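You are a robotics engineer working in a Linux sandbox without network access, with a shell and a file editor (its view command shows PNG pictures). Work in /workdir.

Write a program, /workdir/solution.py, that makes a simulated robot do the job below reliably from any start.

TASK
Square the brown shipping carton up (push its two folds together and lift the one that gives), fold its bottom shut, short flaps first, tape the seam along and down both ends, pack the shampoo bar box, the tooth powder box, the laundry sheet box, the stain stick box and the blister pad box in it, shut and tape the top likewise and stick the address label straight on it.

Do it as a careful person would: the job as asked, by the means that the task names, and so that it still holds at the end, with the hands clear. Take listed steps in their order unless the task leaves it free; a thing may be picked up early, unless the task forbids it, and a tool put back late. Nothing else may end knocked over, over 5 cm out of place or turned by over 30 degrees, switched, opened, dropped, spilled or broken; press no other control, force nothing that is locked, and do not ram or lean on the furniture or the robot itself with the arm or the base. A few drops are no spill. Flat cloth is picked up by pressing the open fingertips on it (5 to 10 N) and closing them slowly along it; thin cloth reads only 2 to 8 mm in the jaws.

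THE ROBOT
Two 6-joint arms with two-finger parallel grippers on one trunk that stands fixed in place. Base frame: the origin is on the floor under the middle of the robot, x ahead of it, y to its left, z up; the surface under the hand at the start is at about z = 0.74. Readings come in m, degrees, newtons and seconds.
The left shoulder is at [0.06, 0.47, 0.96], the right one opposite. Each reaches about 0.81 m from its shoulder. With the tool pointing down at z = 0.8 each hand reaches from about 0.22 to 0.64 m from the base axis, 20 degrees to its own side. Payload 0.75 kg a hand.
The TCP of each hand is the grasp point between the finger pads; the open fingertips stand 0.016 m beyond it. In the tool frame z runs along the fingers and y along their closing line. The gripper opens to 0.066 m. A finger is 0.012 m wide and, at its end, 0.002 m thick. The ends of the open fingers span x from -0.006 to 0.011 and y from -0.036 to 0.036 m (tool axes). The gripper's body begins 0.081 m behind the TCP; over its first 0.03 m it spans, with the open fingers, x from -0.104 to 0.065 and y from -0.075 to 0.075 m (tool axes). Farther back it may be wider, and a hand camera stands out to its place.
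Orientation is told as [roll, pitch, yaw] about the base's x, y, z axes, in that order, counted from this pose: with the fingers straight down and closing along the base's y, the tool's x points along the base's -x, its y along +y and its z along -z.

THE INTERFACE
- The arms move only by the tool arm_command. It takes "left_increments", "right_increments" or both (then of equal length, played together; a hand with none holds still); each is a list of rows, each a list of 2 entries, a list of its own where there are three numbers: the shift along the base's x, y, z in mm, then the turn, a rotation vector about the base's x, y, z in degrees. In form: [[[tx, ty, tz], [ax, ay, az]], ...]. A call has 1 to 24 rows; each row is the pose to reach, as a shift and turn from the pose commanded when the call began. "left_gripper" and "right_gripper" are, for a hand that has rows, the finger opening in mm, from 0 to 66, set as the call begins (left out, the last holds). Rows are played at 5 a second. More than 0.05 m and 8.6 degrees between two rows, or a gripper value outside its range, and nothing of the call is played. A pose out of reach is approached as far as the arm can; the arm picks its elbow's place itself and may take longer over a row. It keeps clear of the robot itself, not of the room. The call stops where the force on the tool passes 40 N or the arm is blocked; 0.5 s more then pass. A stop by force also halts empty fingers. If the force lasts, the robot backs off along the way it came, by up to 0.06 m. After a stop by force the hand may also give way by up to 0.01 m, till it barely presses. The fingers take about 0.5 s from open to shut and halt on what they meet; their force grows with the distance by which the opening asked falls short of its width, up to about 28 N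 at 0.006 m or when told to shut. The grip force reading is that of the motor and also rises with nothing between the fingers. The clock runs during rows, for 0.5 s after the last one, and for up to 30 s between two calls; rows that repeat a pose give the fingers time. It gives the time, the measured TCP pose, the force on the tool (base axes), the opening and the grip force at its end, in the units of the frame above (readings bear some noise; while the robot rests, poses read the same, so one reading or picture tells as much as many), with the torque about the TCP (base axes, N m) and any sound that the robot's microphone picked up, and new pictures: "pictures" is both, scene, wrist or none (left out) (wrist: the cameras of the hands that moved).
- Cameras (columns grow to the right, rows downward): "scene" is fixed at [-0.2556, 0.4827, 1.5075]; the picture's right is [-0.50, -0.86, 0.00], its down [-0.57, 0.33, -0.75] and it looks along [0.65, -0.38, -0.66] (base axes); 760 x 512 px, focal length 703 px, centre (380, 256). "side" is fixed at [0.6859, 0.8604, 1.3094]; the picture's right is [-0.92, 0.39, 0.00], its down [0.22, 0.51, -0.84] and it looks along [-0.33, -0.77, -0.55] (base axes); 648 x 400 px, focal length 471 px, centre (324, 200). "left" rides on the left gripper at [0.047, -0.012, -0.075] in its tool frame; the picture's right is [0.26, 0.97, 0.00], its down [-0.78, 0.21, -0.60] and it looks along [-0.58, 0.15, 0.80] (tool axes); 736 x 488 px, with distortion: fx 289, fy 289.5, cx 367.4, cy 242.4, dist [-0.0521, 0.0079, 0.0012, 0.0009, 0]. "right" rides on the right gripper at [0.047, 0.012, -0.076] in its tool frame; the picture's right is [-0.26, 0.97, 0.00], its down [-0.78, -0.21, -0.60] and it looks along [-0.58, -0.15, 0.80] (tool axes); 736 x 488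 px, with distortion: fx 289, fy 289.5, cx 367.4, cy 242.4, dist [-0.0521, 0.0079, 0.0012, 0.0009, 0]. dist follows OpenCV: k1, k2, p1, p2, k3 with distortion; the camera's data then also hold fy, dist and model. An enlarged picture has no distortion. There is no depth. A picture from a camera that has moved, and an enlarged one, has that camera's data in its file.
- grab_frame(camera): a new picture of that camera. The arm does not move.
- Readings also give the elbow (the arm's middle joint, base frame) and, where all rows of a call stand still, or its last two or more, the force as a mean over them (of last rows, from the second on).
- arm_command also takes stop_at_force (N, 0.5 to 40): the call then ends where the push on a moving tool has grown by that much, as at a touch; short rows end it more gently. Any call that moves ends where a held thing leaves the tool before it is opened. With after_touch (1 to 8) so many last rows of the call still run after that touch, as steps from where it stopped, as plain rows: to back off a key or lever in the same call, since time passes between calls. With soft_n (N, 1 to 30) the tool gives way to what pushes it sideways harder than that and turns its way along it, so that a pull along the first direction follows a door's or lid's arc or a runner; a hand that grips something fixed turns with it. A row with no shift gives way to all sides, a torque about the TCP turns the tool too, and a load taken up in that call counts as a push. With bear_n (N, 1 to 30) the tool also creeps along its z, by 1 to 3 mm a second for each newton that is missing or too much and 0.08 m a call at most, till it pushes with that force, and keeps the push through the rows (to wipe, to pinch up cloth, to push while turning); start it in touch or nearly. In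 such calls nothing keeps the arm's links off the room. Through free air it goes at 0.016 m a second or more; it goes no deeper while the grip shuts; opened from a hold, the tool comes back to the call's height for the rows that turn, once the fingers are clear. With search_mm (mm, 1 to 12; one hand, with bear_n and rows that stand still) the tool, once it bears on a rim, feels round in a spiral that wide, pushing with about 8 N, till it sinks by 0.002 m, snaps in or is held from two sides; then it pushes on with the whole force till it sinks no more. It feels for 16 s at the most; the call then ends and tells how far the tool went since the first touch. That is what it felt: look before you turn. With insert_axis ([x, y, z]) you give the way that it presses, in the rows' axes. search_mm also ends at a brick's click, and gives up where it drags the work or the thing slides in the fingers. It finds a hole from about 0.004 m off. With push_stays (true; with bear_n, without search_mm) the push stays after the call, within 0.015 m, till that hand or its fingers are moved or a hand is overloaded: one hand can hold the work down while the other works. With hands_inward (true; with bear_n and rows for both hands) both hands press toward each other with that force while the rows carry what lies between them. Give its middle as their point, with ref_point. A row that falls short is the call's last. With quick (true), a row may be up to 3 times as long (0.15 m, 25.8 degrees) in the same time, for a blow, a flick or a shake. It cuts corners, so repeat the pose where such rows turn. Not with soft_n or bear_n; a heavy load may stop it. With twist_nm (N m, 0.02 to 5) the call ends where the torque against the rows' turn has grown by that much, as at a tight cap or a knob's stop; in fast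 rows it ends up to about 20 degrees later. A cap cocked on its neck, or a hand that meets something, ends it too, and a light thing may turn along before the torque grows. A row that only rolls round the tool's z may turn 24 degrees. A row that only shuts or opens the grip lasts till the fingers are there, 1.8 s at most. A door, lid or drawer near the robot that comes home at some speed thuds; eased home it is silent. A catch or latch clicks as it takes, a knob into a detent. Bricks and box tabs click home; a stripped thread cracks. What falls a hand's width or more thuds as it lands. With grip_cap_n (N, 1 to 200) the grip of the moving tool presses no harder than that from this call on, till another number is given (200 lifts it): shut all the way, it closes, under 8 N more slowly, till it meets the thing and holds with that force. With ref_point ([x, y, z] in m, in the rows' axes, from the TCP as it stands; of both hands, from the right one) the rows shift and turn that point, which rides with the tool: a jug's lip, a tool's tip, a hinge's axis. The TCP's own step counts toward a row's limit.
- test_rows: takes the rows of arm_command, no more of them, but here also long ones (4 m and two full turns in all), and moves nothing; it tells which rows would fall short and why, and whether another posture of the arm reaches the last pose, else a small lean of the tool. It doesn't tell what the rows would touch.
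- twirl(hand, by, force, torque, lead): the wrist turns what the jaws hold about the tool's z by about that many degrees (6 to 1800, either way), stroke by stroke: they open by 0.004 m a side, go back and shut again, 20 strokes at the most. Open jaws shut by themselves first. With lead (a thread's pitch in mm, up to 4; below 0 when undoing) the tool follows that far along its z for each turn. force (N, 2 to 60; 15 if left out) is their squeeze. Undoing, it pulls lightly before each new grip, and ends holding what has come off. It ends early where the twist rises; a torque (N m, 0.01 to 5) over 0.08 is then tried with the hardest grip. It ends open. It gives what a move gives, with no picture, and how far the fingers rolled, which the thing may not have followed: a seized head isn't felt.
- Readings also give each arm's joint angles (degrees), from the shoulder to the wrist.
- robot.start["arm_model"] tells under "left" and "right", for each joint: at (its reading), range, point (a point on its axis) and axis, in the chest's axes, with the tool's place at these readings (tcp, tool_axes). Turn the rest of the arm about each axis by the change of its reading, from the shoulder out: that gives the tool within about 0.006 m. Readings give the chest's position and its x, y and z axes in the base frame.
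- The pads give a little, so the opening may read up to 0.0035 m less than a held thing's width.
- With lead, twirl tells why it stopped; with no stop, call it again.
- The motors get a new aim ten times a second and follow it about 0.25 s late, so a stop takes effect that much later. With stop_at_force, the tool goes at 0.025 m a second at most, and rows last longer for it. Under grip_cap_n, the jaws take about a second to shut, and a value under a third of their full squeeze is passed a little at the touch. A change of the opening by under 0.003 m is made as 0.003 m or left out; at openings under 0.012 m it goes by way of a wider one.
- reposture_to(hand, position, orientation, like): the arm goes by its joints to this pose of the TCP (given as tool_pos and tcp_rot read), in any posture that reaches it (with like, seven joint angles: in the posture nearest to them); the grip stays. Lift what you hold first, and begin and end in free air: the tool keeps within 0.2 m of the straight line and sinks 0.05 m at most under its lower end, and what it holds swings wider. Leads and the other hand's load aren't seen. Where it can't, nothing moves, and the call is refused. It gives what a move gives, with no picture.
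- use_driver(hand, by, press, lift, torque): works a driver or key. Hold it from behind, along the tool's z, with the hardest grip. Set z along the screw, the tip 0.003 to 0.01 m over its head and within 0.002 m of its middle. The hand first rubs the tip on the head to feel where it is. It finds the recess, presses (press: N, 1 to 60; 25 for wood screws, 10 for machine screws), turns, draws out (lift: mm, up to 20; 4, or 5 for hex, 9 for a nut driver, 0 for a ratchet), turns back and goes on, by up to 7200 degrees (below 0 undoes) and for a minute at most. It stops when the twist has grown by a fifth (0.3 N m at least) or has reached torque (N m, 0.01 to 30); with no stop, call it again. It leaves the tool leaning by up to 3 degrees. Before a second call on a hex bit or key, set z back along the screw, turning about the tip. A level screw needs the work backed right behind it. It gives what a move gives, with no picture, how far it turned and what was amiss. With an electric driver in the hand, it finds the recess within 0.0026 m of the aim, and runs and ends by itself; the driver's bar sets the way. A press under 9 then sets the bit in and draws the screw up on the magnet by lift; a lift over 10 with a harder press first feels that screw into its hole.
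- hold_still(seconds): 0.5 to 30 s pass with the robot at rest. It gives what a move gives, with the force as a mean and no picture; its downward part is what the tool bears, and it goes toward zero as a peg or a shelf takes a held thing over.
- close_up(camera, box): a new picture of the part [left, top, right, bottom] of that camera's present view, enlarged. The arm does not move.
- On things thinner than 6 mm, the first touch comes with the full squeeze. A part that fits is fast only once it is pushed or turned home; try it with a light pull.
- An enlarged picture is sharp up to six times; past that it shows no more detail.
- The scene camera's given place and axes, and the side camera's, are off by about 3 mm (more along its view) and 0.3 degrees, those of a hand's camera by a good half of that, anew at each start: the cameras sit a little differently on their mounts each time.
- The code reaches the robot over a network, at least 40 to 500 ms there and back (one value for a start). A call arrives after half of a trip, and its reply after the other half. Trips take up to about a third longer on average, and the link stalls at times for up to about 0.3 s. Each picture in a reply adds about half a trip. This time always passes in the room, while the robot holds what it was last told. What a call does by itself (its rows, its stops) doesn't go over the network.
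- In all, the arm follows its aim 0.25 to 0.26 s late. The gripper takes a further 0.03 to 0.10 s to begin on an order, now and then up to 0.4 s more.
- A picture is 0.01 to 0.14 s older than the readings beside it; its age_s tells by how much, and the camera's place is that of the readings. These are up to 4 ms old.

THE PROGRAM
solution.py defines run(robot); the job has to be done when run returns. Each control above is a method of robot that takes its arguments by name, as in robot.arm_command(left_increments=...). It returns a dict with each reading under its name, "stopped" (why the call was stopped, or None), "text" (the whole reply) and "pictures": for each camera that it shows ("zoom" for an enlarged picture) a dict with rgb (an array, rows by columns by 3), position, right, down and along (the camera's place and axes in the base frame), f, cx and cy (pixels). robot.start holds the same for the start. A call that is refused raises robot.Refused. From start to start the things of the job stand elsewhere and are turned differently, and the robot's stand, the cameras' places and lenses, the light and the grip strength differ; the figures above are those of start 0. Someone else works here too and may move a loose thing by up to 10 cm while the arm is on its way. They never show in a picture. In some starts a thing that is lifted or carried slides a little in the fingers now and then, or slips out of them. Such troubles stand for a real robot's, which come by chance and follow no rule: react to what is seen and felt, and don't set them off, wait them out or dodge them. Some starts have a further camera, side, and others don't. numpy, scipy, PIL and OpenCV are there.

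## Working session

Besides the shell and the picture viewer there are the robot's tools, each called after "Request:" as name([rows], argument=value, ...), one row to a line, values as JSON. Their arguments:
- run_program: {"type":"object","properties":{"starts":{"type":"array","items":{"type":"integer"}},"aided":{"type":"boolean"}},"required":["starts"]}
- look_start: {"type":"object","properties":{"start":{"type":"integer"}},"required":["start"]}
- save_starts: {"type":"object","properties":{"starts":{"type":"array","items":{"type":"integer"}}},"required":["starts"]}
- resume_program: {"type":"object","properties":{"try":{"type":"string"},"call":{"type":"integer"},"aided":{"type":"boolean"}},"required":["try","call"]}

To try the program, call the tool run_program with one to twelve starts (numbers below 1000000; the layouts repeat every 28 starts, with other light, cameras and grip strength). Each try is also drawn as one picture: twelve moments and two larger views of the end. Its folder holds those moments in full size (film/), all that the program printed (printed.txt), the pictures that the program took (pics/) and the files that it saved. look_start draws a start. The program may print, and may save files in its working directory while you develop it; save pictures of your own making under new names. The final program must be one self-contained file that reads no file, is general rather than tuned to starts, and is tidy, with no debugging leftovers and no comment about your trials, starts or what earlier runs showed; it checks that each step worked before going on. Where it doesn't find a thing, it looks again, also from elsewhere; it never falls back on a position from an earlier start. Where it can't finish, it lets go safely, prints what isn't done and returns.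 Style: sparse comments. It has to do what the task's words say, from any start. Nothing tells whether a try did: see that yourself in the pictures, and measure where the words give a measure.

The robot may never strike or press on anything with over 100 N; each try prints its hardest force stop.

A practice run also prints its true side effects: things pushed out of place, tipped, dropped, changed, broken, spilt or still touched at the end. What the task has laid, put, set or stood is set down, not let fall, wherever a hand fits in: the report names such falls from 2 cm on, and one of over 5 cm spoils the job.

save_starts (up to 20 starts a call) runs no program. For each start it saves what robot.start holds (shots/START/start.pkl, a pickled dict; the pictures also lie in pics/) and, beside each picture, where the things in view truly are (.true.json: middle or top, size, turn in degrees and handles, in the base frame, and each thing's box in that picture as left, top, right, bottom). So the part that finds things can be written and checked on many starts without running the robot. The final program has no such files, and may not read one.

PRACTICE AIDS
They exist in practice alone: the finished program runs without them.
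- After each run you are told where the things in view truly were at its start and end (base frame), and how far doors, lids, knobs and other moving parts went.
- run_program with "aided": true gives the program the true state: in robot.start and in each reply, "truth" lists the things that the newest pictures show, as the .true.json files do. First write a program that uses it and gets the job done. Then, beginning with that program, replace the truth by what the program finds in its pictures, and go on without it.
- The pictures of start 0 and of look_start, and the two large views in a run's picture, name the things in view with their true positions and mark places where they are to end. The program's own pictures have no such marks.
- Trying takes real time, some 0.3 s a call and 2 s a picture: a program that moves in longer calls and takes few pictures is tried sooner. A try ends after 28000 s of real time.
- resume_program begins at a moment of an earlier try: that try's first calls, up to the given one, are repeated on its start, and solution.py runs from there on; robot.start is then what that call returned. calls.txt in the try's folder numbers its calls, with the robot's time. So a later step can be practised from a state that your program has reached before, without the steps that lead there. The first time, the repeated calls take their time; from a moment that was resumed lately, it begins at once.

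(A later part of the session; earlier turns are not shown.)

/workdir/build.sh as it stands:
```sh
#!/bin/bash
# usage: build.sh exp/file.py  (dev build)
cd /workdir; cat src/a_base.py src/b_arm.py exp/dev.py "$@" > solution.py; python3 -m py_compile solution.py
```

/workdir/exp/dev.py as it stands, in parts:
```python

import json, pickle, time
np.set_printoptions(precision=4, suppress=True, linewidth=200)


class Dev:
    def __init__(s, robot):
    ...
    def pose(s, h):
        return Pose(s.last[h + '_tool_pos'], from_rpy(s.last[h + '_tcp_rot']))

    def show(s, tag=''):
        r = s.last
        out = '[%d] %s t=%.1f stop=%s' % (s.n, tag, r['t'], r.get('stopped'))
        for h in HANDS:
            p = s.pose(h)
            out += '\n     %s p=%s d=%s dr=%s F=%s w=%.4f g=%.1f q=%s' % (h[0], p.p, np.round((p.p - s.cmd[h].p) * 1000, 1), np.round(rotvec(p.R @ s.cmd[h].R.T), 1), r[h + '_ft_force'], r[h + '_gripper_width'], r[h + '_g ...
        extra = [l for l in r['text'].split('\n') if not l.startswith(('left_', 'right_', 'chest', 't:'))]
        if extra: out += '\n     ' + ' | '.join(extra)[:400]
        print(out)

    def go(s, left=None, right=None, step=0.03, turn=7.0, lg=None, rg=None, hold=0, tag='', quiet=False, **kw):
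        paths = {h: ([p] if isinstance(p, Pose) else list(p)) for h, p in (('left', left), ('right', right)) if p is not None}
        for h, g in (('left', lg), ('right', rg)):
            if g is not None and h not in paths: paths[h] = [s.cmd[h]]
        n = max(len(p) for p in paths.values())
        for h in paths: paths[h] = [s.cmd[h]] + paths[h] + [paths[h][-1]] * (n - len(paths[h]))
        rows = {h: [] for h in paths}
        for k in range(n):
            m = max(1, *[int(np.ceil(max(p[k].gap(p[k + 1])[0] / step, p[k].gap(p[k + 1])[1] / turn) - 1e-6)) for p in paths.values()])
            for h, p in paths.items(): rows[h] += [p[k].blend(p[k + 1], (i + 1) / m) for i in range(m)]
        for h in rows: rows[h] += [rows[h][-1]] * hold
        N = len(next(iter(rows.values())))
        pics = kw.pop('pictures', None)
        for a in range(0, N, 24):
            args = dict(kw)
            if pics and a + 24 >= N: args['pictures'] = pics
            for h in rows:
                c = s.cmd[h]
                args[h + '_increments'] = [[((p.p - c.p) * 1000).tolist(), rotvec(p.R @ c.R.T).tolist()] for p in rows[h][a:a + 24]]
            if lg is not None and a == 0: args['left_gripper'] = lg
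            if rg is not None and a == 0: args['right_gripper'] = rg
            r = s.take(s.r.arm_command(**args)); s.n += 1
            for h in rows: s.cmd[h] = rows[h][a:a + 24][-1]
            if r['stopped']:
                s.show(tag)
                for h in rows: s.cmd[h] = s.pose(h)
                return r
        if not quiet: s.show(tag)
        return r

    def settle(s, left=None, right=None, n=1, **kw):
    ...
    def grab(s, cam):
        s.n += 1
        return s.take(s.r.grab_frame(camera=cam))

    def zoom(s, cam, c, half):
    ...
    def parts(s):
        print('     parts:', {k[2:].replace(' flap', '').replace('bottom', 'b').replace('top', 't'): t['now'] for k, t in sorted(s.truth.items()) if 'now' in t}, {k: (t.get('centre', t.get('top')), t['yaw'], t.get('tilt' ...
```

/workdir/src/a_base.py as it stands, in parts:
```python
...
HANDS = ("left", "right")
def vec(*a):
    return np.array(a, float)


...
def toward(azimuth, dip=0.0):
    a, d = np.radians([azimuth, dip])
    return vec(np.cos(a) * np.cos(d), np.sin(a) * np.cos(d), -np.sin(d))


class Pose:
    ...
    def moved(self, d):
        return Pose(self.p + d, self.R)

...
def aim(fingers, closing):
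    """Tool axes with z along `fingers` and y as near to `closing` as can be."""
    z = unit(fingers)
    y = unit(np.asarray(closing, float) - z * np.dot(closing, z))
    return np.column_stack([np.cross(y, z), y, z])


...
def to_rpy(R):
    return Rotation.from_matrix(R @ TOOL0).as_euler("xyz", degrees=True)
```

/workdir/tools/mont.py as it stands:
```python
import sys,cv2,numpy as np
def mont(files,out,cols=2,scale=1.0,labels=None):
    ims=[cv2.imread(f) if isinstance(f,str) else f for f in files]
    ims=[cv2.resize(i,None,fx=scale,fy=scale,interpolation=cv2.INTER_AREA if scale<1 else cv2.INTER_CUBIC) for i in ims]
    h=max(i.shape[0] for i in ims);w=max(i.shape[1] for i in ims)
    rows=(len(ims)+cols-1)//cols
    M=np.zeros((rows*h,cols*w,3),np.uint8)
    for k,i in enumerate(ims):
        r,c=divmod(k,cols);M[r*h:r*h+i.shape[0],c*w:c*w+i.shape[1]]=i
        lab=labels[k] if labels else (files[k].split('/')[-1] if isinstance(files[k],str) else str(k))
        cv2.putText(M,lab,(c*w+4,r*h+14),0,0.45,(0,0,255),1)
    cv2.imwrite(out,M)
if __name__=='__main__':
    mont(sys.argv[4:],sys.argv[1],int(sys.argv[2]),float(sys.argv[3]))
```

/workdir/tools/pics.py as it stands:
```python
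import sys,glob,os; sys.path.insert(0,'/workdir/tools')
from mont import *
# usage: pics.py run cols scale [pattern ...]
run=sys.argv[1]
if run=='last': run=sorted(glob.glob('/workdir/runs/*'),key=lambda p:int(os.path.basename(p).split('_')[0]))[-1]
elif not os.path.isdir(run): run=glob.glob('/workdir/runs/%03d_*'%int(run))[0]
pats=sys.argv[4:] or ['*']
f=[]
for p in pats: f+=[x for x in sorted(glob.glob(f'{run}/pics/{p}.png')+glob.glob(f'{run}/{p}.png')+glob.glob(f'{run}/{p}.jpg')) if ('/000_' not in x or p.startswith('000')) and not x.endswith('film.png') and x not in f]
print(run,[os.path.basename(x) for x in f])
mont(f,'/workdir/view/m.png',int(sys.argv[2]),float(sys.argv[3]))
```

```bash
cd /workdir; grep -v -e "joints allow" -e parts runs/005_start0/printed.txt | cut -c1-130 | head -36; python3 tools/pics.py last 2 0.8 '*zoom'
```

```text
[1] over t=3.6 stop=None
     l p=[0.4699 0.2324 0.8507] d=[-4.3  4.2 -3.2] dr=[-0.3  1.3  0.1] F=[-7.7, 3.6, 1.3] w=0.0660 g=0.0 q=[  18   30   94   36   
     r p=[ 0.4009 -0.2283  0.8642] d=[-1.1 -0.7  9.2] dr=[0.7 1.1 0.5] F=[1.0, 0.8, 3.3] w=0.0660 g=0.0 q=[ 27  16 112  25  44 -71
[2] near t=5.0 stop=None
     l p=[0.4731 0.2302 0.7867] d=[-1.1  2.   2.8] dr=[-0.8  0.7 -0.4] F=[3.1, -1.1, 3.0] w=0.0660 g=0.0 q=[  18   38   94   41   
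     r p=[ 0.4    -0.2289  0.7943] d=[-2.  -1.3  9.3] dr=[0.8 1.2 0.7] F=[2.0, 0.2, 2.8] w=0.0660 g=0.1 q=[ 27  25 115  32  34 -80
[3] down t=6.1 stop=None
     l p=[0.4729 0.2305 0.7793] d=[-1.3  2.3  1.4] dr=[-0.8  0.8 -0.2] F=[1.5, -0.1, 2.9] w=0.0660 g=0.1 q=[  18   39   94   41   
     r p=[ 0.399  -0.2293  0.7884] d=[-3.  -1.7  9.4] dr=[0.9 1.2 0.6] F=[1.7, 1.0, 3.6] w=0.0660 g=0.0 q=[ 27  25 115  33  33 -81
[4] down t=7.3 stop=None
     l p=[0.4721 0.2305 0.7724] d=[-2.1  2.3  0.5] dr=[-0.6  1.1 -0.3] F=[-1.6, 0.2, 3.2] w=0.0660 g=0.0 q=[  18   40   94   42   
     r p=[ 0.3987 -0.2296  0.7824] d=[-3.3 -2.   9.4] dr=[0.7 1.3 0.5] F=[-0.3, 0.3, 4.5] w=0.0660 g=0.0 q=[ 27  26 115  34  32 -8
[5] down t=8.5 stop=None
     l p=[0.4715 0.2308 0.7663] d=[-2.7  2.6  0.4] dr=[-0.7  1.2 -0.2] F=[-2.4, 0.7, 3.4] w=0.0660 g=0.1 q=[  18   40   94   42   
     r p=[ 0.398  -0.2298  0.7755] d=[-4.  -2.2  8.5] dr=[0.7 1.5 0.6] F=[-1.9, -1.1, 2.8] w=0.0660 g=0.0 q=[ 27  27 115  35  32 -
[6] down t=9.7 stop=None
     l p=[0.4712 0.2306 0.7604] d=[-3.   2.4  0.5] dr=[-0.6  1.1 -0.1] F=[-2.4, 1.9, 3.7] w=0.0660 g=0.0 q=[  18   41   94   42   
     r p=[ 0.3982 -0.2298  0.7695] d=[-3.8 -2.2  8.5] dr=[0.7 1.5 0.6] F=[-1.4, -0.6, 3.0] w=0.0660 g=0.1 q=[ 27  28 115  36  31 -
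[7] down t=10.8 stop=None
     l p=[0.4719 0.2298 0.7581] d=[-2.3  1.6  4.2] dr=[-1.   0.7 -0.5] F=[-9.0, 4.1, 10.1] w=0.0655 g=0.1 q=[  18   42   94   43  
     r p=[ 0.398  -0.2297  0.7635] d=[-4.  -2.1  8.5] dr=[0.7 1.5 0.6] F=[-1.0, -1.6, 3.4] w=0.0660 g=0.1 q=[ 27  29 115  37  30 -
[8] down t=12.0 stop=None
     l p=[0.4729 0.2297 0.7575] d=[-1.3  1.5  9.6] dr=[-1.3  0.6 -0.7] F=[-14.0, 7.3, 21.0] w=0.0640 g=0.0 q=[  18   42   94   44 
     r p=[ 0.3989 -0.2294  0.7606] d=[-3.1 -1.8 11.6] dr=[0.9 1.5 0.3] F=[-5.3, -4.4, 13.7] w=0.0650 g=0.2 q=[ 27  30 115  38  30 
[11] up t=13.3 stop=None
     l p=[0.4728 0.2297 0.7575] d=[-1.4  1.5  5.6] dr=[-1.1  0.5 -0.7] F=[-11.8, 6.1, 17.4] w=0.0643 g=0.1 q=[  18   42   94   43 
     r p=[ 0.3987 -0.2294  0.7607] d=[-3.3 -1.8  7.7] dr=[0.8 1.5 0.3] F=[-4.1, -3.2, 7.2] w=0.0653 g=0.1 q=[ 27  30 115  37  30 -
[12] in t=14.7 stop=None
     l p=[0.4729 0.2295 0.7577] d=[-0.5  6.3  5.8] dr=[-1.1  0.7 -0.3] F=[-10.3, 7.4, 17.6] w=0.0640 g=0.1 q=[  18   42   94   43 
     r p=[ 0.3986 -0.2289  0.7612] d=[-4.1 -6.2  8.2] dr=[ 0.7  1.7 -0.3] F=[-9.4, -5.4, 9.2] w=0.0655 g=0.0 q=[ 27  30 115  37  3
[14] in t=15.9 stop=None
     l p=[0.4733 0.2292 0.7576] d=[ 0.7 10.9  5.7] dr=[-0.8  1.1  0.3] F=[-12.5, 10.4, 17.6] w=0.0643 g=0.2 q=[  18   42   94   43
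     r p=[ 0.3997 -0.228   0.7613] d=[ -3.8 -10.3   8.3] dr=[ 0.6  2.4 -1.3] F=[-14.8, -12.1, 17.7] w=0.0643 g=0.1 q=[ 27  30 114 
[16] in t=17.2 stop=None
     l p=[0.4738 0.2287 0.7576] d=[ 2.  15.3  5.7] dr=[-0.7  1.3  1.3] F=[-16.6, 13.1, 19.9] w=0.0635 g=0.0 q=[  18   42   94   43
     r p=[ 0.4008 -0.2271  0.7614] d=[ -3.5 -14.3   8.4] dr=[ 0.5  3.1 -2.4] F=[-19.5, -16.4, 22.6] w=0.0635 g=0.0 q=[ 27  30 114 
/workdir/runs/005_start0 ['011_zoom.png', '012_zoom.png', '027_zoom.png', '028_zoom.png']
```

View /workdir/view/m.png

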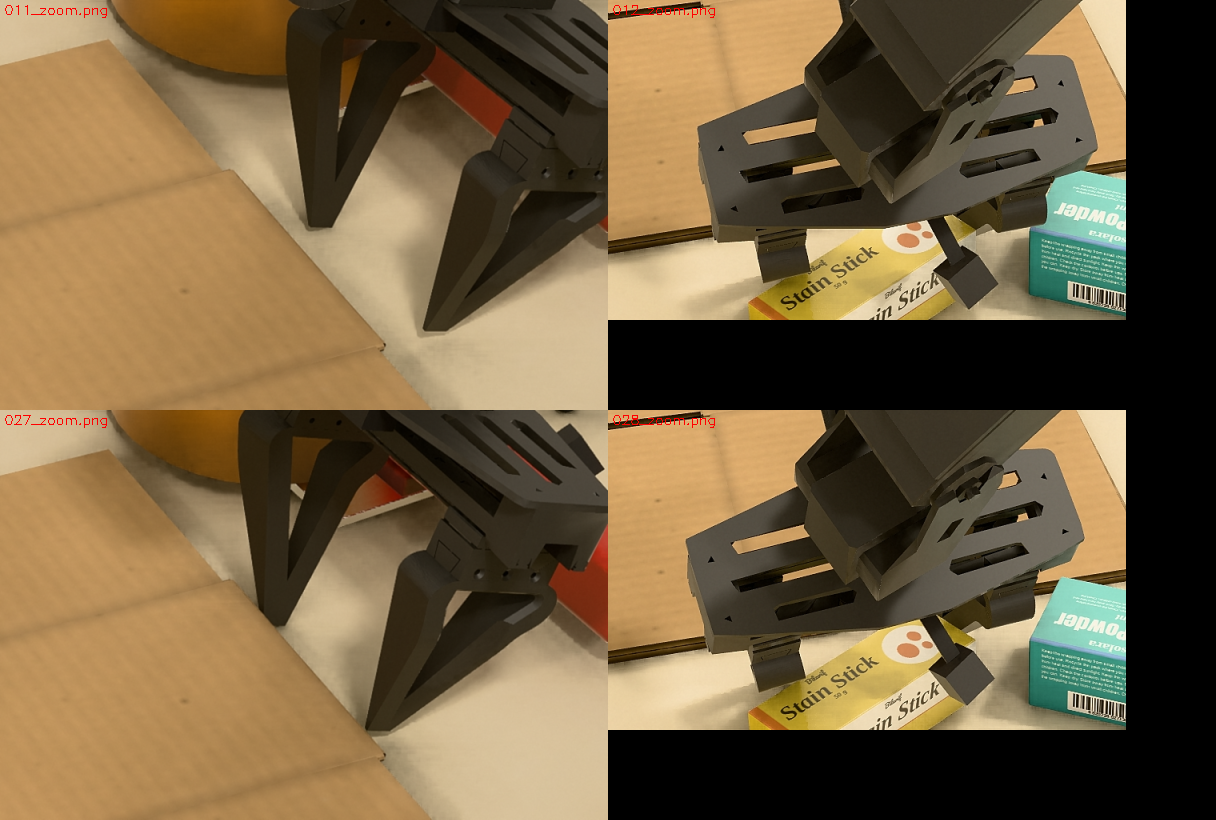

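```bash
cd /workdir; python3 - <<'E'
s=open('exp/dev.py').read()
s=s.replace("import json, pickle, time\n","import json, pickle, time\nLOG = open('log.txt', 'w')\ndef log(*a):\n    print(*a, file=LOG, flush=True)\n")
s=s.replace("        print(out)","        log(out)").replace("print('     parts:'","log('     parts:'")
s=s.replace("if not l.startswith(('left_', 'right_', 'chest', 't:'))]","if not l.startswith(('left_', 'right_', 'chest', 't:')) and 'joints allow' not in l]")
s=s.replace("    def show(s, tag=''):","    def show(s, tag='', hands=HANDS):").replace("        for h in HANDS:\n            p = s.pose(h)","        for h in hands:\n            p = s.pose(h)").replace("s.show(tag)","s.show(tag, list(rows))")
open('exp/dev.py','w').write(s)
E
cat > exp/e2.py <<'E'
def run(robot):
    d=Dev(robot); d.cams=robot.start['pictures']
    C=d.truth['C']; c0=vec(*C['centre'][:2],0.74); e=toward(C['yaw']); a=np.cross(Z,e)
    def tool(sign,dip):  # fingers point along sign*e, camera mount up/forward
        z=sign*e*np.cos(np.radians(dip))-Z*np.sin(np.radians(dip))
        return aim(z,np.cross(Z,sign*e))
    def at(tip,R): return Pose(tip-R@vec(0,0,0.016),R)
    fl=c0-0.12*e; h=c0+0.12*e; fr=h+0.168*e
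    RL=tool(1,60); RR=tool(-1,60)
    d.go(left=at(fl-0.015*e+0.1*Z,RL),right=at(fr+0.015*e+0.1*Z,RR),tag='over')
    L=at(fl-0.015*e+0.02*Z,RL); R=at(fr+0.015*e+0.02*Z,RR)
    d.go(left=L,right=R,tag='near',step=0.02)
    L=L.moved(-0.012*Z); R=R.moved(-0.012*Z)
    d.settle(left=L,right=R,n=2,tag='low')
    for k in range(4):
        d.go(left=d.cmd['left'].moved(0.005*e),right=d.cmd['right'].moved(-0.005*e),tag='in')
        d.grab('side'); d.parts()
    d.zoom('scene',fr+0.03*Z,0.07)
    r0=d.cmd['right']; l0=d.cmd['left']
    for al in (5,10,15,20,30,40,50,60,70,80,90):
        off=0.168*((np.cos(np.radians(al))-1)*e+np.sin(np.radians(al))*Z)
        s=min(1,al/60)
        Rr=tool(-1,60-25*s); Rl=tool(1,60-25*s)
        tipr=r0@vec(0,0,0.016)+off-0.004*e; tipl=l0@vec(0,0,0.016)+0.006*s*Z
        d.go(left=at(tipl,Rl),right=at(tipr,Rr),step=0.01,turn=3,tag='arc %d'%al)
        d.grab('scene'); d.parts()
    d.grab('side')
E
./build.sh exp/e2.py
```

```text
(no output)
```

Request:
run_program(starts=[0], aided=true)

```text
start 0: the program ran to its end; ended at 25 s after 36 calls; force stops 0; side effects: wj carton right is still touched; wj carton left is still touched; picture: runs/006_start0/film.png
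truly, at the start (base frame, m): brown shipping carton middle [0.451, 0.082, 0.742], turned -99.0 degrees; shampoo bar box middle [0.273, 0.3, 0.757], turned -28.0 degrees; brown shipping carton inside top [0.407, 0.089, 0.828], turned -99.0 degrees; tooth powder box middle [0.384, 0.282, 0.758], turned -41.0 degrees; laundry sheet box middle [0.294, 0.47, 0.755], turned -89.0 degrees; stain stick box middle [0.493, 0.265, 0.756], turned -157.0 degrees; blister pad box middle [0.45, 0.438, 0.753], turned -33.0 degrees; address label middle [0.521, -0.453, 0.815], turned -78.0 degrees; brown shipping carton back bottom flap middle [0.333, -0.072, 0.752], turned to 0.0 degrees (shut 90.0, open 0.0); brown shipping carton back wall middle [0.426, -0.086, 0.752], turned to 178.0 degrees (shut 90.0, open 0.0); brown shipping carton right bottom flap middle [0.332, -0.107, 0.745], turned to -0.0 degrees (shut 90.0, open 0.0); brown shipping carton front bottom flap middle [0.359, 0.096, 0.742], turned to 0.0 degrees (shut 90.0, open 0.0); brown shipping carton back top flap middle [0.519, -0.1, 0.752], turned to 0.0 degrees (shut 90.0, open 0.0); brown shipping carton left bottom flap middle [0.368, 0.13, 0.749], turned to 0.0 degrees (shut 90.0, open 0.0); brown shipping carton left wall middle [0.457, 0.117, 0.749], turned to 2.0 degrees (shut 90.0, open 0.0); brown shipping carton front top flap middle [0.544, 0.068, 0.742], turned to 0.0 degrees (shut 90.0, open 0.0)
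truly, at the end (base frame, m): brown shipping carton middle [0.503, 0.158, 0.792], turned -90.0 degrees; shampoo bar box middle [0.273, 0.3, 0.757], turned -28.0 degrees; brown shipping carton inside top [0.459, 0.195, 0.871], turned -90.0 degrees; tooth powder box middle [0.384, 0.302, 0.758], turned -26.0 degrees; laundry sheet box middle [0.294, 0.47, 0.755], turned -89.0 degrees; stain stick box middle [0.517, 0.3, 0.756], turned -161.0 degrees; blister pad box middle [0.45, 0.438, 0.753], turned -33.0 degrees; address label middle [0.521, -0.453, 0.815], turned -78.0 degrees; brown shipping carton left wall middle [0.503, 0.193, 0.784], turned to 2.0 degrees (shut 90.0, open 0.0); brown shipping carton right wall middle [0.503, -0.027, 0.882], turned to 2.0 degrees (shut 90.0, open 0.0); brown shipping carton left top flap middle [0.593, 0.192, 0.784], turned to 0.0 degrees (shut 90.0, open 0.0); brown shipping carton left bottom flap middle [0.414, 0.193, 0.784], turned to 0.1 degrees (shut 90.0, open 0.0); brown shipping carton right bottom flap middle [0.413, -0.026, 0.882], turned to -0.0 degrees (shut 90.0, open 0.0); brown shipping carton back wall middle [0.503, 0.008, 0.874], turned to 178.0 degrees (shut 90.0, open 0.0); brown shipping carton front top flap middle [0.597, 0.158, 0.792], turned to -0.0 degrees (shut 90.0, open 0.0); brown shipping carton right top flap middle [0.593, -0.027, 0.882], turned to -0.0 degrees (shut 90.0, open 0.0)
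truly, parts that move: brown shipping carton back bottom flap turns from 90 (shut) to 0 (open) degrees: 0 at the start, 0 to 0 on the way, 0 at the end; brown shipping carton back wall turns from 90 (shut) to 0 (open) degrees: 178 at the start, 178 to 178 on the way, 178 at the end; brown shipping carton right bottom flap turns from 90 (shut) to 0 (open) degrees: -0 at the start, -0 to -0 on the way, -0 at the end; brown shipping carton front bottom flap turns from 90 (shut) to 0 (open) degrees: 0 at the start, 0 to 0 on the way, 0 at the end; brown shipping carton back top flap turns from 90 (shut) to 0 (open) degrees: 0 at the start, 0 to 0 on the way, 0 at the end; brown shipping carton left bottom flap turns from 90 (shut) to 0 (open) degrees: 0 at the start, 0 to 0.1 on the way, 0.1 at the end; brown shipping carton left wall turns from 90 (shut) to 0 (open) degrees: 2 at the start, 2 to 2.1 on the way, 2 at the end; brown shipping carton front top flap turns from 90 (shut) to 0 (open) degrees: 0 at the start, 0 to 0 on the way, -0 at the end
```

```bash
cd /workdir; ls runs/006_start0; cut -c1-112 runs/006_start0/log.txt | grep -v parts | head -42; python3 tools/pics.py last 3 0.7 '*zoom' '01[579]_scene' '02[37]_scene' '*side' | cut -c1-300
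```

```text
calls.txt
film
film.png
log.txt
pics
printed.txt
solution.py
[1] over t=3.8 stop=None
     l p=[0.4694 0.2266 0.8506] d=[-4.   3.4 -3.3] dr=[-0.4  1.1 -0.1] F=[-7.3, 3.6, 1.4] w=0.0660 g=0.0 q=[  18
     r p=[ 0.401  -0.2259  0.8622] d=[-1.3 -0.7  8.3] dr=[0.6 1.  0.8] F=[-1.7, 0.0, 2.3] w=0.0660 g=0.0 q=[ 24 
[2] near t=5.2 stop=None
     l p=[0.4721 0.2252 0.7765] d=[-1.3  2.   2.6] dr=[-0.5  0.6 -0.3] F=[3.0, -1.1, 3.0] w=0.0660 g=0.0 q=[  19
     r p=[ 0.4001 -0.2264  0.7837] d=[-2.2 -1.2  9.8] dr=[0.8 1.1 1.1] F=[2.2, 0.0, 2.6] w=0.0660 g=0.1 q=[  23 
[3] low t=6.0 stop=None
     l p=[0.4716 0.2249 0.7603] d=[-3.   3.6  1.1] dr=[-0.4  1.3  0. ] F=[-1.2, 1.0, 3.0] w=0.0660 g=0.0 q=[  19
     r p=[ 0.401  -0.2267  0.762 ] d=[-3.6 -2.8 10. ] dr=[0.8 1.1 0.8] F=[1.0, 0.8, 3.4] w=0.0660 g=0.0 q=[  24 
[4] low t=6.7 stop=None
     l p=[0.4718 0.2236 0.7596] d=[-4.6  4.  -1.2] dr=[-0.3  1.5 -0.2] F=[-4.4, 1.7, 3.8] w=0.0660 g=0.0 q=[  19
     r p=[ 0.3997 -0.2264  0.76  ] d=[-6.2 -4.   8.1] dr=[0.6 1.5 0.3] F=[-3.7, -2.0, 3.5] w=0.0660 g=0.1 q=[  2
[5] in t=7.5 stop=None
     l p=[0.4707 0.2181 0.7598] d=[-4.9  3.4 -1. ] dr=[-0.3  1.5 -0.4] F=[-7.5, 2.7, 3.3] w=0.0660 g=0.1 q=[  20
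     r p=[ 0.4016 -0.2252  0.76  ] d=[-5.1 -7.7  8.1] dr=[ 0.5  1.7 -0. ] F=[-10.4, -6.9, 8.9] w=0.0655 g=0.0 q=
[7] in t=8.4 stop=None
     l p=[0.4697 0.2129 0.7598] d=[-5.1  3.2 -1. ] dr=[-0.3  1.5 -0.5] F=[-6.9, 3.1, 2.9] w=0.0660 g=0.0 q=[  20
     r p=[ 0.4042 -0.2237  0.7601] d=[ -3.3 -11.2   8.2] dr=[ 0.5  1.8 -0.6] F=[-12.9, -11.6, 14.3] w=0.0650 g=0
[9] in t=9.2 stop=None
     l p=[0.4685 0.2089 0.7597] d=[-5.6  4.1 -1.1] dr=[-0.2  1.4 -0.4] F=[-7.6, 4.1, 3.5] w=0.0660 g=0.0 q=[  21
     r p=[ 0.4079 -0.2208  0.7604] d=[ -0.4 -13.2   8.5] dr=[ 0.5  1.8 -1. ] F=[-9.1, -10.8, 12.1] w=0.0655 g=0.
[11] in t=10.1 stop=None
     l p=[0.4705 0.2087 0.7595] d=[-2.8  8.8 -1.3] dr=[-0.2  1.3 -0.3] F=[-8.8, 6.7, 6.9] w=0.0660 g=0.1 q=[  21
     r p=[ 0.4087 -0.217   0.7601] d=[ -0.4 -14.3   8.2] dr=[ 0.5  1.8 -1.4] F=[-11.9, -12.8, 13.0] w=0.0650 g=0
[14] arc 5 t=11.2 stop=None
     l p=[0.4731 0.2113 0.7596] d=[-0.6 10.8 -1.3] dr=[0.  0.8 0. ] F=[-8.8, 8.2, 6.3] w=0.0660 g=0.0 q=[  20   
     r p=[ 0.4086 -0.2144  0.7648] d=[ -1.5 -15.6  -1.3] dr=[-0.4  2.6 -1.7] F=[-4.3, -7.5, 0.6] w=0.0660 g=0.1 
[16] arc 10 t=12.3 stop=None
     l p=[0.4769 0.2134 0.7605] d=[ 3.1 12.5 -0.6] dr=[0.1 0.2 0.2] F=[-4.4, 5.9, 5.2] w=0.0660 g=0.1 q=[  19   
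     r p=[ 0.4116 -0.2116  0.7754] d=[  1.3 -14.2  -4.9] dr=[-0.5  3.  -1.9] F=[6.2, -2.9, -5.5] w=0.0660 g=0.1 
[18] arc 15 t=13.6 stop=None
     l p=[0.4792 0.2138 0.7622] d=[ 5.4 12.4  1. ] dr=[-0.1 -0.2  0.4] F=[-1.0, 4.7, 4.8] w=0.0660 g=0.0 q=[  18
     r p=[ 0.4128 -0.209   0.7894] d=[  2.1 -14.3  -4.9] dr=[-0.4  3.1 -1.5] F=[5.6, -3.5, -5.6] w=0.0660 g=0.1 
[20] arc 20 t=14.6 stop=None
     l p=[0.4794 0.2149 0.7619] d=[ 5.5 13.   0.5] dr=[ 0.  -0.   0.4] F=[-0.9, 5.9, 5.2] w=0.0660 g=0.0 q=[  17
     r p=[ 0.4168 -0.2068  0.8027] d=[  5.4 -16.   -5.2] dr=[-0.6  2.7 -1.9] F=[5.8, -4.0, -5.0] w=0.0660 g=0.1 
[22] arc 30 t=15.9 stop=None
     l p=[0.4817 0.2184 0.7629] d=[ 7.7 15.7  1.3] dr=[-0.  0.  1.] F=[-1.6, 6.8, 6.0] w=0.0660 g=0.0 q=[  15   
     r p=[ 0.4199 -0.1998  0.8271] d=[  6.7 -20.3  -6.6] dr=[-0.9  2.8 -1.9] F=[3.6, -7.0, -3.5] w=0.0660 g=0.1 
[24] arc 40 t=17.1 stop=None
     l p=[0.4848 0.224  0.7636] d=[10.6 20.4  1.8] dr=[ 0.  -0.1  1.5] F=[0.2, 8.6, 7.4] w=0.0660 g=0.1 q=[  13 
     r p=[ 0.4227 -0.1897  0.8482] d=[  7.  -26.   -8.7] dr=[-1.2  3.  -2.1] F=[-0.1, -11.6, -2.7] w=0.0660 g=0.
/workdir/runs/006_start0 ['014_zoom.png', '017_scene.png', '019_scene.png', '023_scene.png', '027_scene.png', '007_side.png', '009_side.png', '011_side.png', '013_side.png', '038_side.png']
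```

View /workdir/runs/006_start0/film.png

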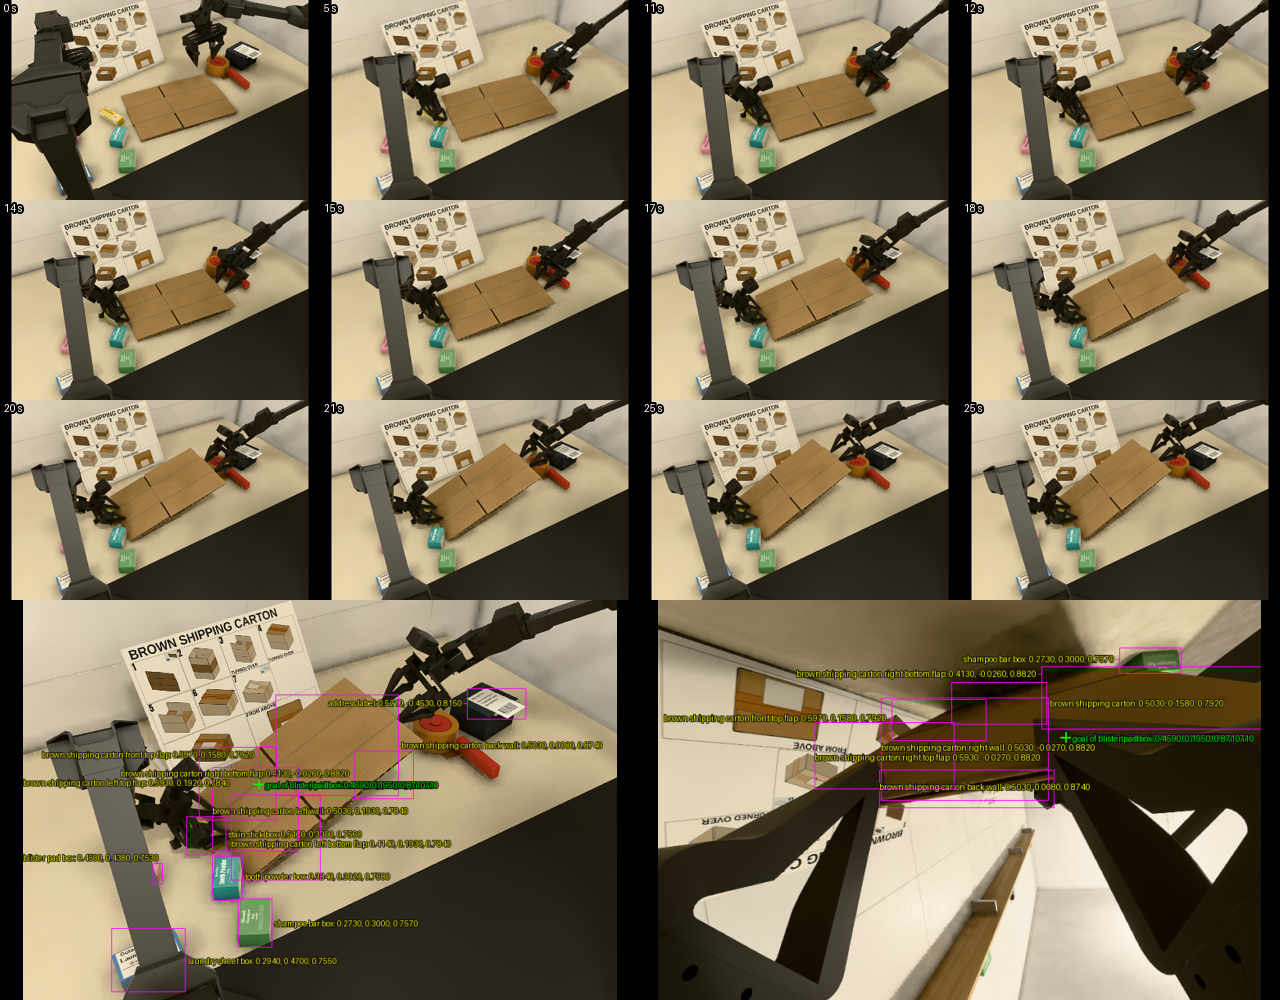

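```bash
cd /workdir; python3 - <<'E'
s=open('exp/dev.py').read()
s=s.replace("out = '[%d] %s t=%.1f stop=%s' % (s.n, tag, r['t'], r.get('stopped'))","out = '[%d] %s t=%.1f rt=%.0f %s' % (s.n, tag, r['t'], time.time() - T0, r.get('stopped') or '')")
s=s.replace("LOG = open","T0 = time.time()\nLOG = open")
open('exp/dev.py','w').write(s)
E
cat > exp/e2.py <<'E'
def run(robot):
    d=Dev(robot); d.cams=robot.start['pictures']
    C=d.truth['C']; c0=vec(*C['centre'][:2],0.74); e=toward(C['yaw']); a=np.cross(Z,e)
    def tool(sign,dip):
        z=sign*e*np.cos(np.radians(dip))-Z*np.sin(np.radians(dip))
        return aim(z,np.cross(z,-a))
    def at(tip,R): return Pose(tip-R@vec(0,0,0.016),R)
    fl=c0-0.12*e; h=c0+0.12*e; fr=h+0.168*e
    RL=tool(1,70); RR=tool(-1,60)
    log(to_rpy(RL),to_rpy(RR))
    d.go(left=at(fl-0.015*e+0.1*Z,RL),right=at(fr+0.015*e+0.1*Z,RR),tag='over',lg=0,rg=0)
    L=at(fl-0.012*e+0.02*Z,RL); R=at(fr+0.012*e+0.02*Z,RR)
    d.go(left=L,right=R,tag='near',step=0.02)
    d.settle(left=L.moved(-0.010*Z),right=R.moved(-0.010*Z),tag='low')
    d.settle(left=L.moved(-0.017*Z),right=R.moved(-0.015*Z),tag='low')
    d.zoom('scene',fr+0.01*Z,0.04)
    d.zoom('scene',fl+0.01*Z,0.04)
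    for k in range(2):
        d.go(left=d.cmd['left'].moved(0.008*e),right=d.cmd['right'].moved(-0.008*e),tag='in')
    for F in (10,20,28):
        d.go(left=d.cmd['left'],right=d.cmd['right'],hold=10,bear_n=F,hands_inward=True,tag='bear %d'%F,pictures='scene')
        d.parts()
    d.zoom('scene',fr+0.01*Z,0.04)
    d.zoom('scene',fl+0.01*Z,0.04)
E
./build.sh exp/e2.py
```

```text
(no output)
```

Request:
run_program(starts=[3], aided=true)

```text
start 3: the program ran to its end; ended at 17 s after 13 calls; force stops 1, the hardest at 40 N; side effects: wj carton left is still touched; picture: runs/007_start3/film.png
truly, at the start (base frame, m): brown shipping carton middle [0.453, 0.055, 0.742], turned -90.0 degrees; shampoo bar box middle [0.35, 0.233, 0.757], turned -109.0 degrees; brown shipping carton inside top [0.408, 0.055, 0.828], turned -90.0 degrees; tooth powder box middle [0.528, 0.409, 0.758], turned -146.0 degrees; laundry sheet box middle [0.355, 0.424, 0.755], turned -60.0 degrees; stain stick box middle [0.682, 0.288, 0.756], turned -68.0 degrees; blister pad box middle [0.678, 0.176, 0.753], turned -123.0 degrees; address label middle [0.563, -0.48, 0.815], turned -90.0 degrees; brown shipping carton back bottom flap middle [0.359, -0.115, 0.752], turned to 0.0 degrees (shut 90.0, open 0.0); brown shipping carton back wall middle [0.453, -0.115, 0.752], turned to 178.0 degrees (shut 90.0, open 0.0); brown shipping carton front bottom flap middle [0.359, 0.055, 0.742], turned to 0.0 degrees (shut 90.0, open 0.0); brown shipping carton left bottom flap middle [0.363, 0.09, 0.749], turned to 0.0 degrees (shut 90.0, open 0.0); brown shipping carton left wall middle [0.453, 0.09, 0.749], turned to 2.0 degrees (shut 90.0, open 0.0);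 brown shipping carton back top flap middle [0.547, -0.115, 0.752], turned to 0.0 degrees (shut 90.0, open 0.0); brown shipping carton front top flap middle [0.547, 0.055, 0.742], turned to 0.0 degrees (shut 90.0, open 0.0); brown shipping carton left top flap middle [0.543, 0.09, 0.749], turned to 0.0 degrees (shut 90.0, open 0.0)
truly, at the end (base frame, m): brown shipping carton middle [0.436, -0.116, 0.742], turned -103.0 degrees; shampoo bar box middle [0.35, 0.233, 0.757], turned -109.0 degrees; brown shipping carton inside top [0.393, -0.106, 0.829], turned -103.0 degrees; tooth powder box middle [0.528, 0.409, 0.758], turned -146.0 degrees; laundry sheet box middle [0.355, 0.424, 0.755], turned -60.0 degrees; stain stick box middle [0.682, 0.288, 0.756], turned -68.0 degrees; blister pad box middle [0.678, 0.176, 0.753], turned -123.0 degrees; address label middle [0.563, -0.48, 0.815], turned -90.0 degrees; brown shipping carton left wall middle [0.444, -0.081, 0.749], turned to 2.0 degrees (shut 90.0, open 0.0); brown shipping carton left top flap middle [0.532, -0.102, 0.749], turned to 0.0 degrees (shut 90.0, open 0.0); brown shipping carton left bottom flap middle [0.357, -0.061, 0.749], turned to 0.0 degrees (shut 90.0, open 0.0); brown shipping carton front top flap middle [0.527, -0.137, 0.742], turned to 0.0 degrees (shut 90.0, open 0.0); brown shipping carton front bottom flap middle [0.345, -0.094, 0.742], turned to 0.0 degrees (shut 90.0, open 0.0); brown shipping carton back wall middle [0.397, -0.281, 0.751], turned to 178.0 degrees (shut 90.0, open 0.0); brown shipping carton back top flap middle [0.489, -0.303, 0.751], turned to 0.1 degrees (shut 90.0, open 0.0); brown shipping carton back bottom flap middle [0.306, -0.26, 0.751], turned to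 0.0 degrees (shut 90.0, open 0.0)
truly, parts that move: brown shipping carton back bottom flap turns from 90 (shut) to 0 (open) degrees: 0 at the start, 0 to 0 on the way, 0 at the end; brown shipping carton back wall turns from 90 (shut) to 0 (open) degrees: 178 at the start, 178 to 178 on the way, 178 at the end; brown shipping carton front bottom flap turns from 90 (shut) to 0 (open) degrees: 0 at the start, 0 to 0 on the way, 0 at the end; brown shipping carton left bottom flap turns from 90 (shut) to 0 (open) degrees: 0 at the start, 0 to 0 on the way, 0 at the end; brown shipping carton left wall turns from 90 (shut) to 0 (open) degrees: 2 at the start, 2 to 2 on the way, 2 at the end; brown shipping carton back top flap turns from 90 (shut) to 0 (open) degrees: 0 at the start, 0 to 0.1 on the way, 0.1 at the end; brown shipping carton front top flap turns from 90 (shut) to 0 (open) degrees: 0 at the start, 0 to 0 on the way, 0 at the end; brown shipping carton left top flap turns from 90 (shut) to 0 (open) degrees: 0 at the start, 0 to 0 on the way, 0 at the end
```

```bash
cd /workdir; cat > tools/last.sh <<'E'
#!/bin/bash
ls -d /workdir/runs/* | sort -V | tail -1
E
chmod +x tools/last.sh; cut -c1-230 $(tools/last.sh)/log.txt;  python3 tools/pics.py last 3 0.7 '*zoom' '*scene'
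```

```text
[-20.   0.   0.] [30.  0.  0.]
[1] over t=2.6 rt=6 
     l p=[0.448  0.1984 0.8563] d=[-5.   2.9  1.3] dr=[0.6 0.3 0.3] F=[-6.6, 2.5, 0.9] w=0.0000 g=15.9 q=[28 26 96 22 51 15]
     r p=[ 0.4532 -0.2566  0.8601] d=[ 0.2 -0.6  6.2] dr=[ 0.7 -0.3 -0.3] F=[2.0, 0.8, 2.9] w=0.0000 g=15.5 q=[ 16  22 105  40  50  -9]
[2] near t=4.2 rt=10 
     l p=[0.4544 0.1945 0.7785] d=[1.4 2.  3.5] dr=[-0.1 -0.3  0.2] F=[-0.2, -1.5, 3.0] w=0.0000 g=15.9 q=[28 36 97 28 41  8]
     r p=[ 0.4507 -0.2548  0.7807] d=[-2.3 -1.8  6.8] dr=[ 1.1 -0.2 -0.4] F=[1.8, 0.2, 3.3] w=0.0000 g=15.5 q=[ 16  33 107  48  41 -21]
[3] low t=4.9 rt=14 
     l p=[0.4534 0.194  0.7652] d=[1.8 3.6 3.6] dr=[-0.2 -0.7  0.6] F=[1.7, -0.4, 2.2] w=0.0000 g=15.6 q=[28 37 97 28 39  7]
     r p=[ 0.4528 -0.2467  0.7737] d=[-2.5  4.5 16.7] dr=[ 1.7 -1.  -0.2] F=[-9.3, -3.1, 21.4] w=0.0000 g=16.4 q=[ 17  34 106  48  40 -21]
[4] low t=6.2 rt=19 stopped in row 1 (right hand): the force on the tool passed its limit at 40 N (the readings are from after the stop); the commanded pose is now the measured one
     l p=[0.4486 0.1938 0.7565] d=[-2.6  4.9  2.1] dr=[-0.1 -0.1  0.6] F=[-3.7, 3.1, 3.9] w=0.0000 g=16.2 q=[28 38 97 29 39  6]
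     r p=[ 0.4591 -0.2443  0.7765] d=[ 3.6 13.2 34.3] dr=[ 2.5 -2.5 -0.2] F=[-1.9, -0.2, 2.1] w=0.0000 g=0.0 q=[ 17  34 105  48  40 -21]
     stops so far: 1, the hardest at 40 N | stopped in row 1 (right hand): the force on the tool passed its limit at 40 N (the readings are from after the stop); the commanded pose is now the measured one
[7] in t=7.2 rt=26 
     l p=[0.4485 0.1883 0.7585] d=[-0.1  2.5  2. ] dr=[ 0.  -0.1  0.1] F=[-5.2, 3.8, 1.5] w=0.0000 g=15.5 q=[29 38 97 29 39  7]
     r p=[ 0.4565 -0.2384  0.7751] d=[-2.6 -2.1 -1.4] dr=[-0.   0.5 -0. ] F=[-5.1, -1.4, 3.4] w=0.0000 g=0.0 q=[ 18  34 105  48  40 -20]
     stops so far: 1, the hardest at 40 N
[8] in t=7.9 rt=28 
     l p=[0.4511 0.1819 0.7592] d=[2.5 4.1 2.7] dr=[ 0.  -0.3  0.3] F=[-6.5, 5.7, 4.4] w=0.0000 g=15.6 q=[29 39 95 28 39  9]
     r p=[ 0.4562 -0.2295  0.7752] d=[-2.9 -1.2 -1.3] dr=[-0.   0.5 -0. ] F=[-6.0, -1.8, 2.5] w=0.0000 g=0.1 q=[ 19  35 104  48  40 -18]
     stops so far: 1, the hardest at 40 N
[9] bear 10 t=10.7 rt=44 
     l p=[0.4527 0.1387 0.7591] d=[  4.1 -39.1   2.6] dr=[ 0.2 -0.2  0.4] F=[-8.5, 6.5, 1.8] w=0.0000 g=15.3 q=[34 42 88 25 41 16]
     r p=[ 0.4557 -0.1859  0.7731] d=[-3.4 42.4 -3.4] dr=[-0.2  0.5 -0.1] F=[-5.8, -3.3, 3.3] w=0.0000 g=0.1 q=[ 25  37 100  47  38 -12]
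     stops so far: 1, the hardest at 40 N
     parts: {'back b': 0.0, 'back t': 0.0, 'back wall': 178.0, 'front b': 0.0, 'front t': 0.0, 'left b': 0.0, 'left t': 0.0, 'left wall': 2.0} {'C': ([0.455, 0.009, 0.742], -90.0, 0), 'red tape gun': ([0.476, -0.347, 0.769], 9.0, 
[10] bear 20 t=13.5 rt=62 
     l p=[0.4558 0.0771 0.7594] d=[   7.2 -100.7    2.9] dr=[ 0.5 -0.1  0.5] F=[-8.5, 9.9, 1.4] w=0.0000 g=15.7 q=[39 48 75 21 46 26]
     r p=[ 0.455  -0.1217  0.7696] d=[ -4.1 106.6  -6.9] dr=[-0.3  0.5 -0.1] F=[-5.9, -3.6, 1.9] w=0.0000 g=0.1 q=[32 42 91 44 38 -1]
     stops so far: 1, the hardest at 40 N
     parts: {'back b': 0.0, 'back t': 0.0, 'back wall': 178.0, 'front b': 0.0, 'front t': 0.0, 'left b': 0.0, 'left t': 0.0, 'left wall': 2.0} {'C': ([0.449, -0.054, 0.742], -94.0, 0), 'red tape gun': ([0.476, -0.347, 0.769], 9.0,
[11] bear 28 t=16.3 rt=82 
     l p=[0.4631 0.016  0.7595] d=[  14.5 -161.8    3. ] dr=[ 0.8 -0.1  1.1] F=[-9.6, 12.0, 1.6] w=0.0000 g=15.8 q=[44 58 56 17 54 36]
     r p=[ 0.4553 -0.0566  0.7656] d=[ -3.8 171.7 -10.9] dr=[-0.5  0.3 -0.3] F=[-7.6, -6.9, 4.2] w=0.0000 g=0.0 q=[39 48 80 38 38 11]
     stops so far: 1, the hardest at 40 N
     parts: {'back b': 0.0, 'back t': 0.1, 'back wall': 178.0, 'front b': 0.0, 'front t': 0.0, 'left b': 0.0, 'left t': 0.0, 'left wall': 2.0} {'C': ([0.436, -0.115, 0.742], -103.0, 0), 'red tape gun': ([0.476, -0.347, 0.769], 9.0
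/workdir/runs/007_start3 ['006_zoom.png', '007_zoom.png', '013_zoom.png', '014_zoom.png', '010_scene.png', '011_scene.png', '012_scene.png']
```

View /workdir/view/m.png

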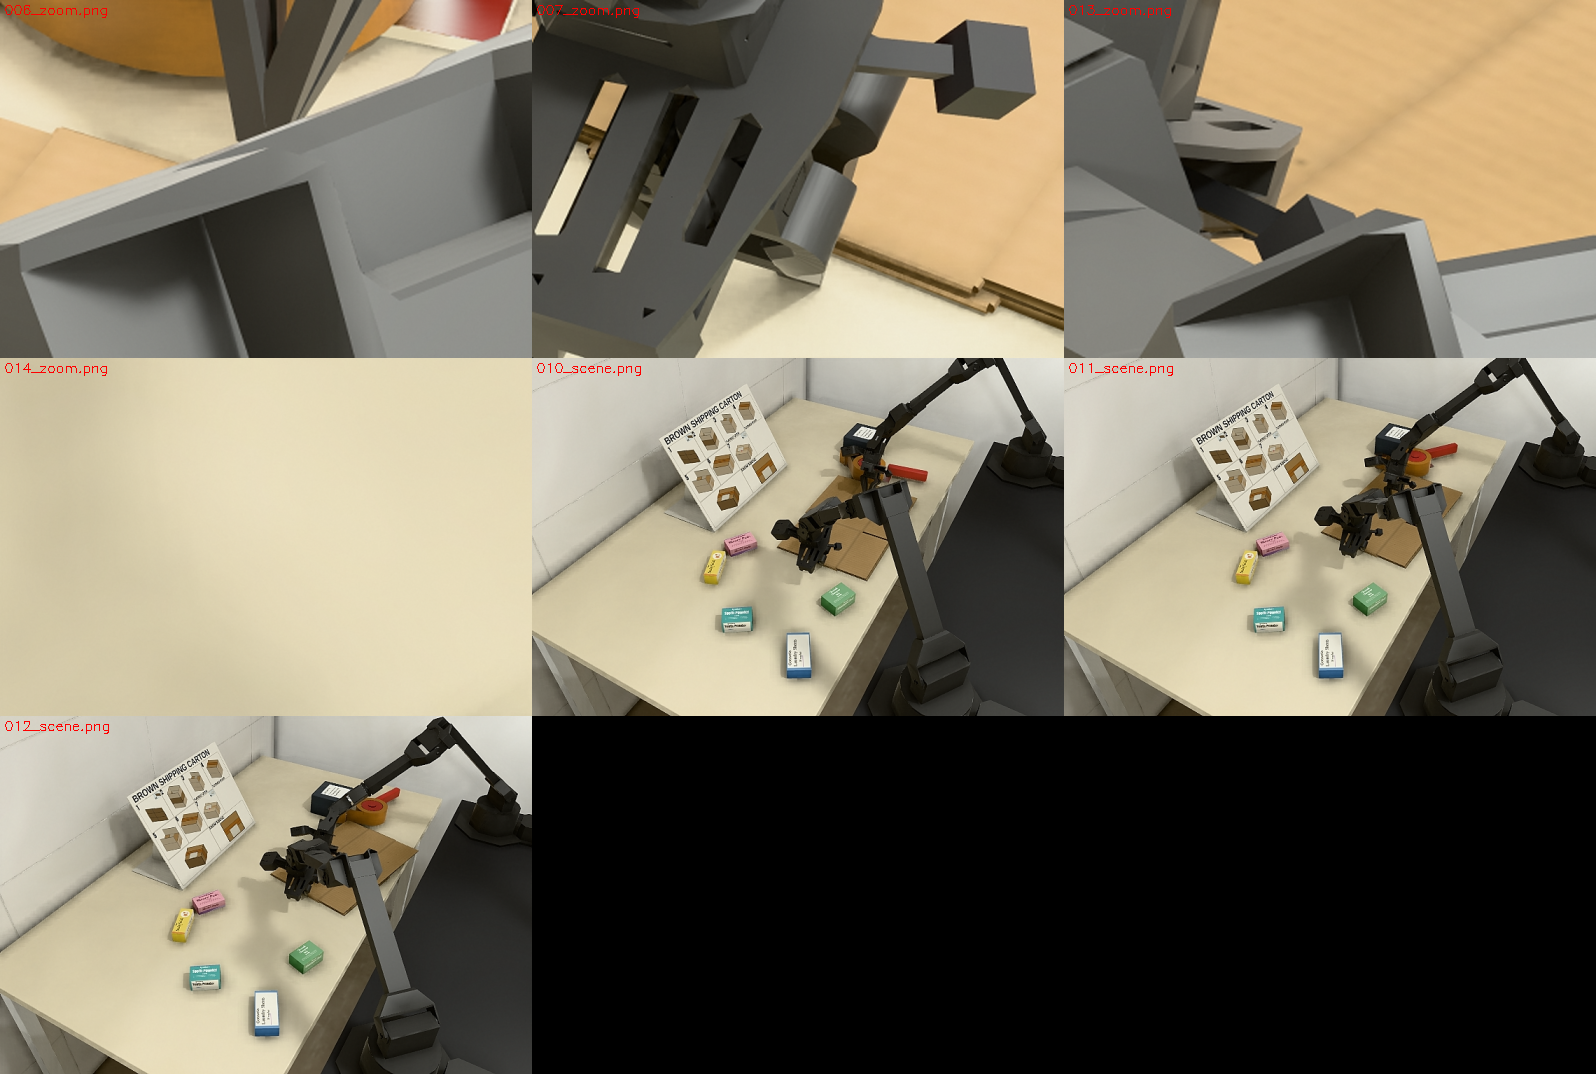

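```bash
cd /workdir; cat > exp/e2.py <<'E'
def run(robot):
    d=Dev(robot); d.cams=robot.start['pictures']; log(time.strftime('%H:%M:%S'))
    C=d.truth['C']; c0=vec(*C['centre'][:2],0.74); e=toward(C['yaw']); a=np.cross(Z,e)
    def tool(sign,dip):
        z=sign*e*np.cos(np.radians(dip))-Z*np.sin(np.radians(dip))
        return aim(z,np.cross(z,-a))
    def at(tip,R): return Pose(tip-R@vec(0,0,0.016),R)
    fl=c0-0.12*e; h=c0+0.12*e; fr=h+0.168*e
    RL=tool(1,70); RR=tool(-1,80)
    d.go(left=at(fl-0.045*e+0.1*Z,RL),right=at(fr+0.015*e+0.1*Z,RR),tag='over',lg=0,rg=0,quiet=True)
    L=at(fl-0.045*e+0.02*Z,RL); R=at(fr+0.015*e+0.02*Z,RR)
    d.go(left=L,right=R,tag='near',step=0.02,quiet=True)
    d.settle(left=L.moved(-0.012*Z),right=R.moved(-0.012*Z),tag='low',quiet=True)
    d.settle(left=L.moved(-0.024*Z),right=R.moved(-0.015*Z),tag='low')
    R=at(fr-0.035*e+0.005*Z,tool(-1,65))
    d.settle(right=R,tag='shift',step=0.01)
    for k in range(6):
        d.go(left=d.cmd['left'].moved(0.003*e),right=d.cmd['right'].moved(-0.008*e),tag='in',step=0.004,pictures='scene')
        d.parts()
        if d.last['stopped'] or d.truth['C left wall']['now']>10: break
    d.zoom('scene',c0+0.05*Z,0.2)
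    log(time.strftime('%H:%M:%S'))
E
./build.sh exp/e2.py
```

```text
(no output)
```

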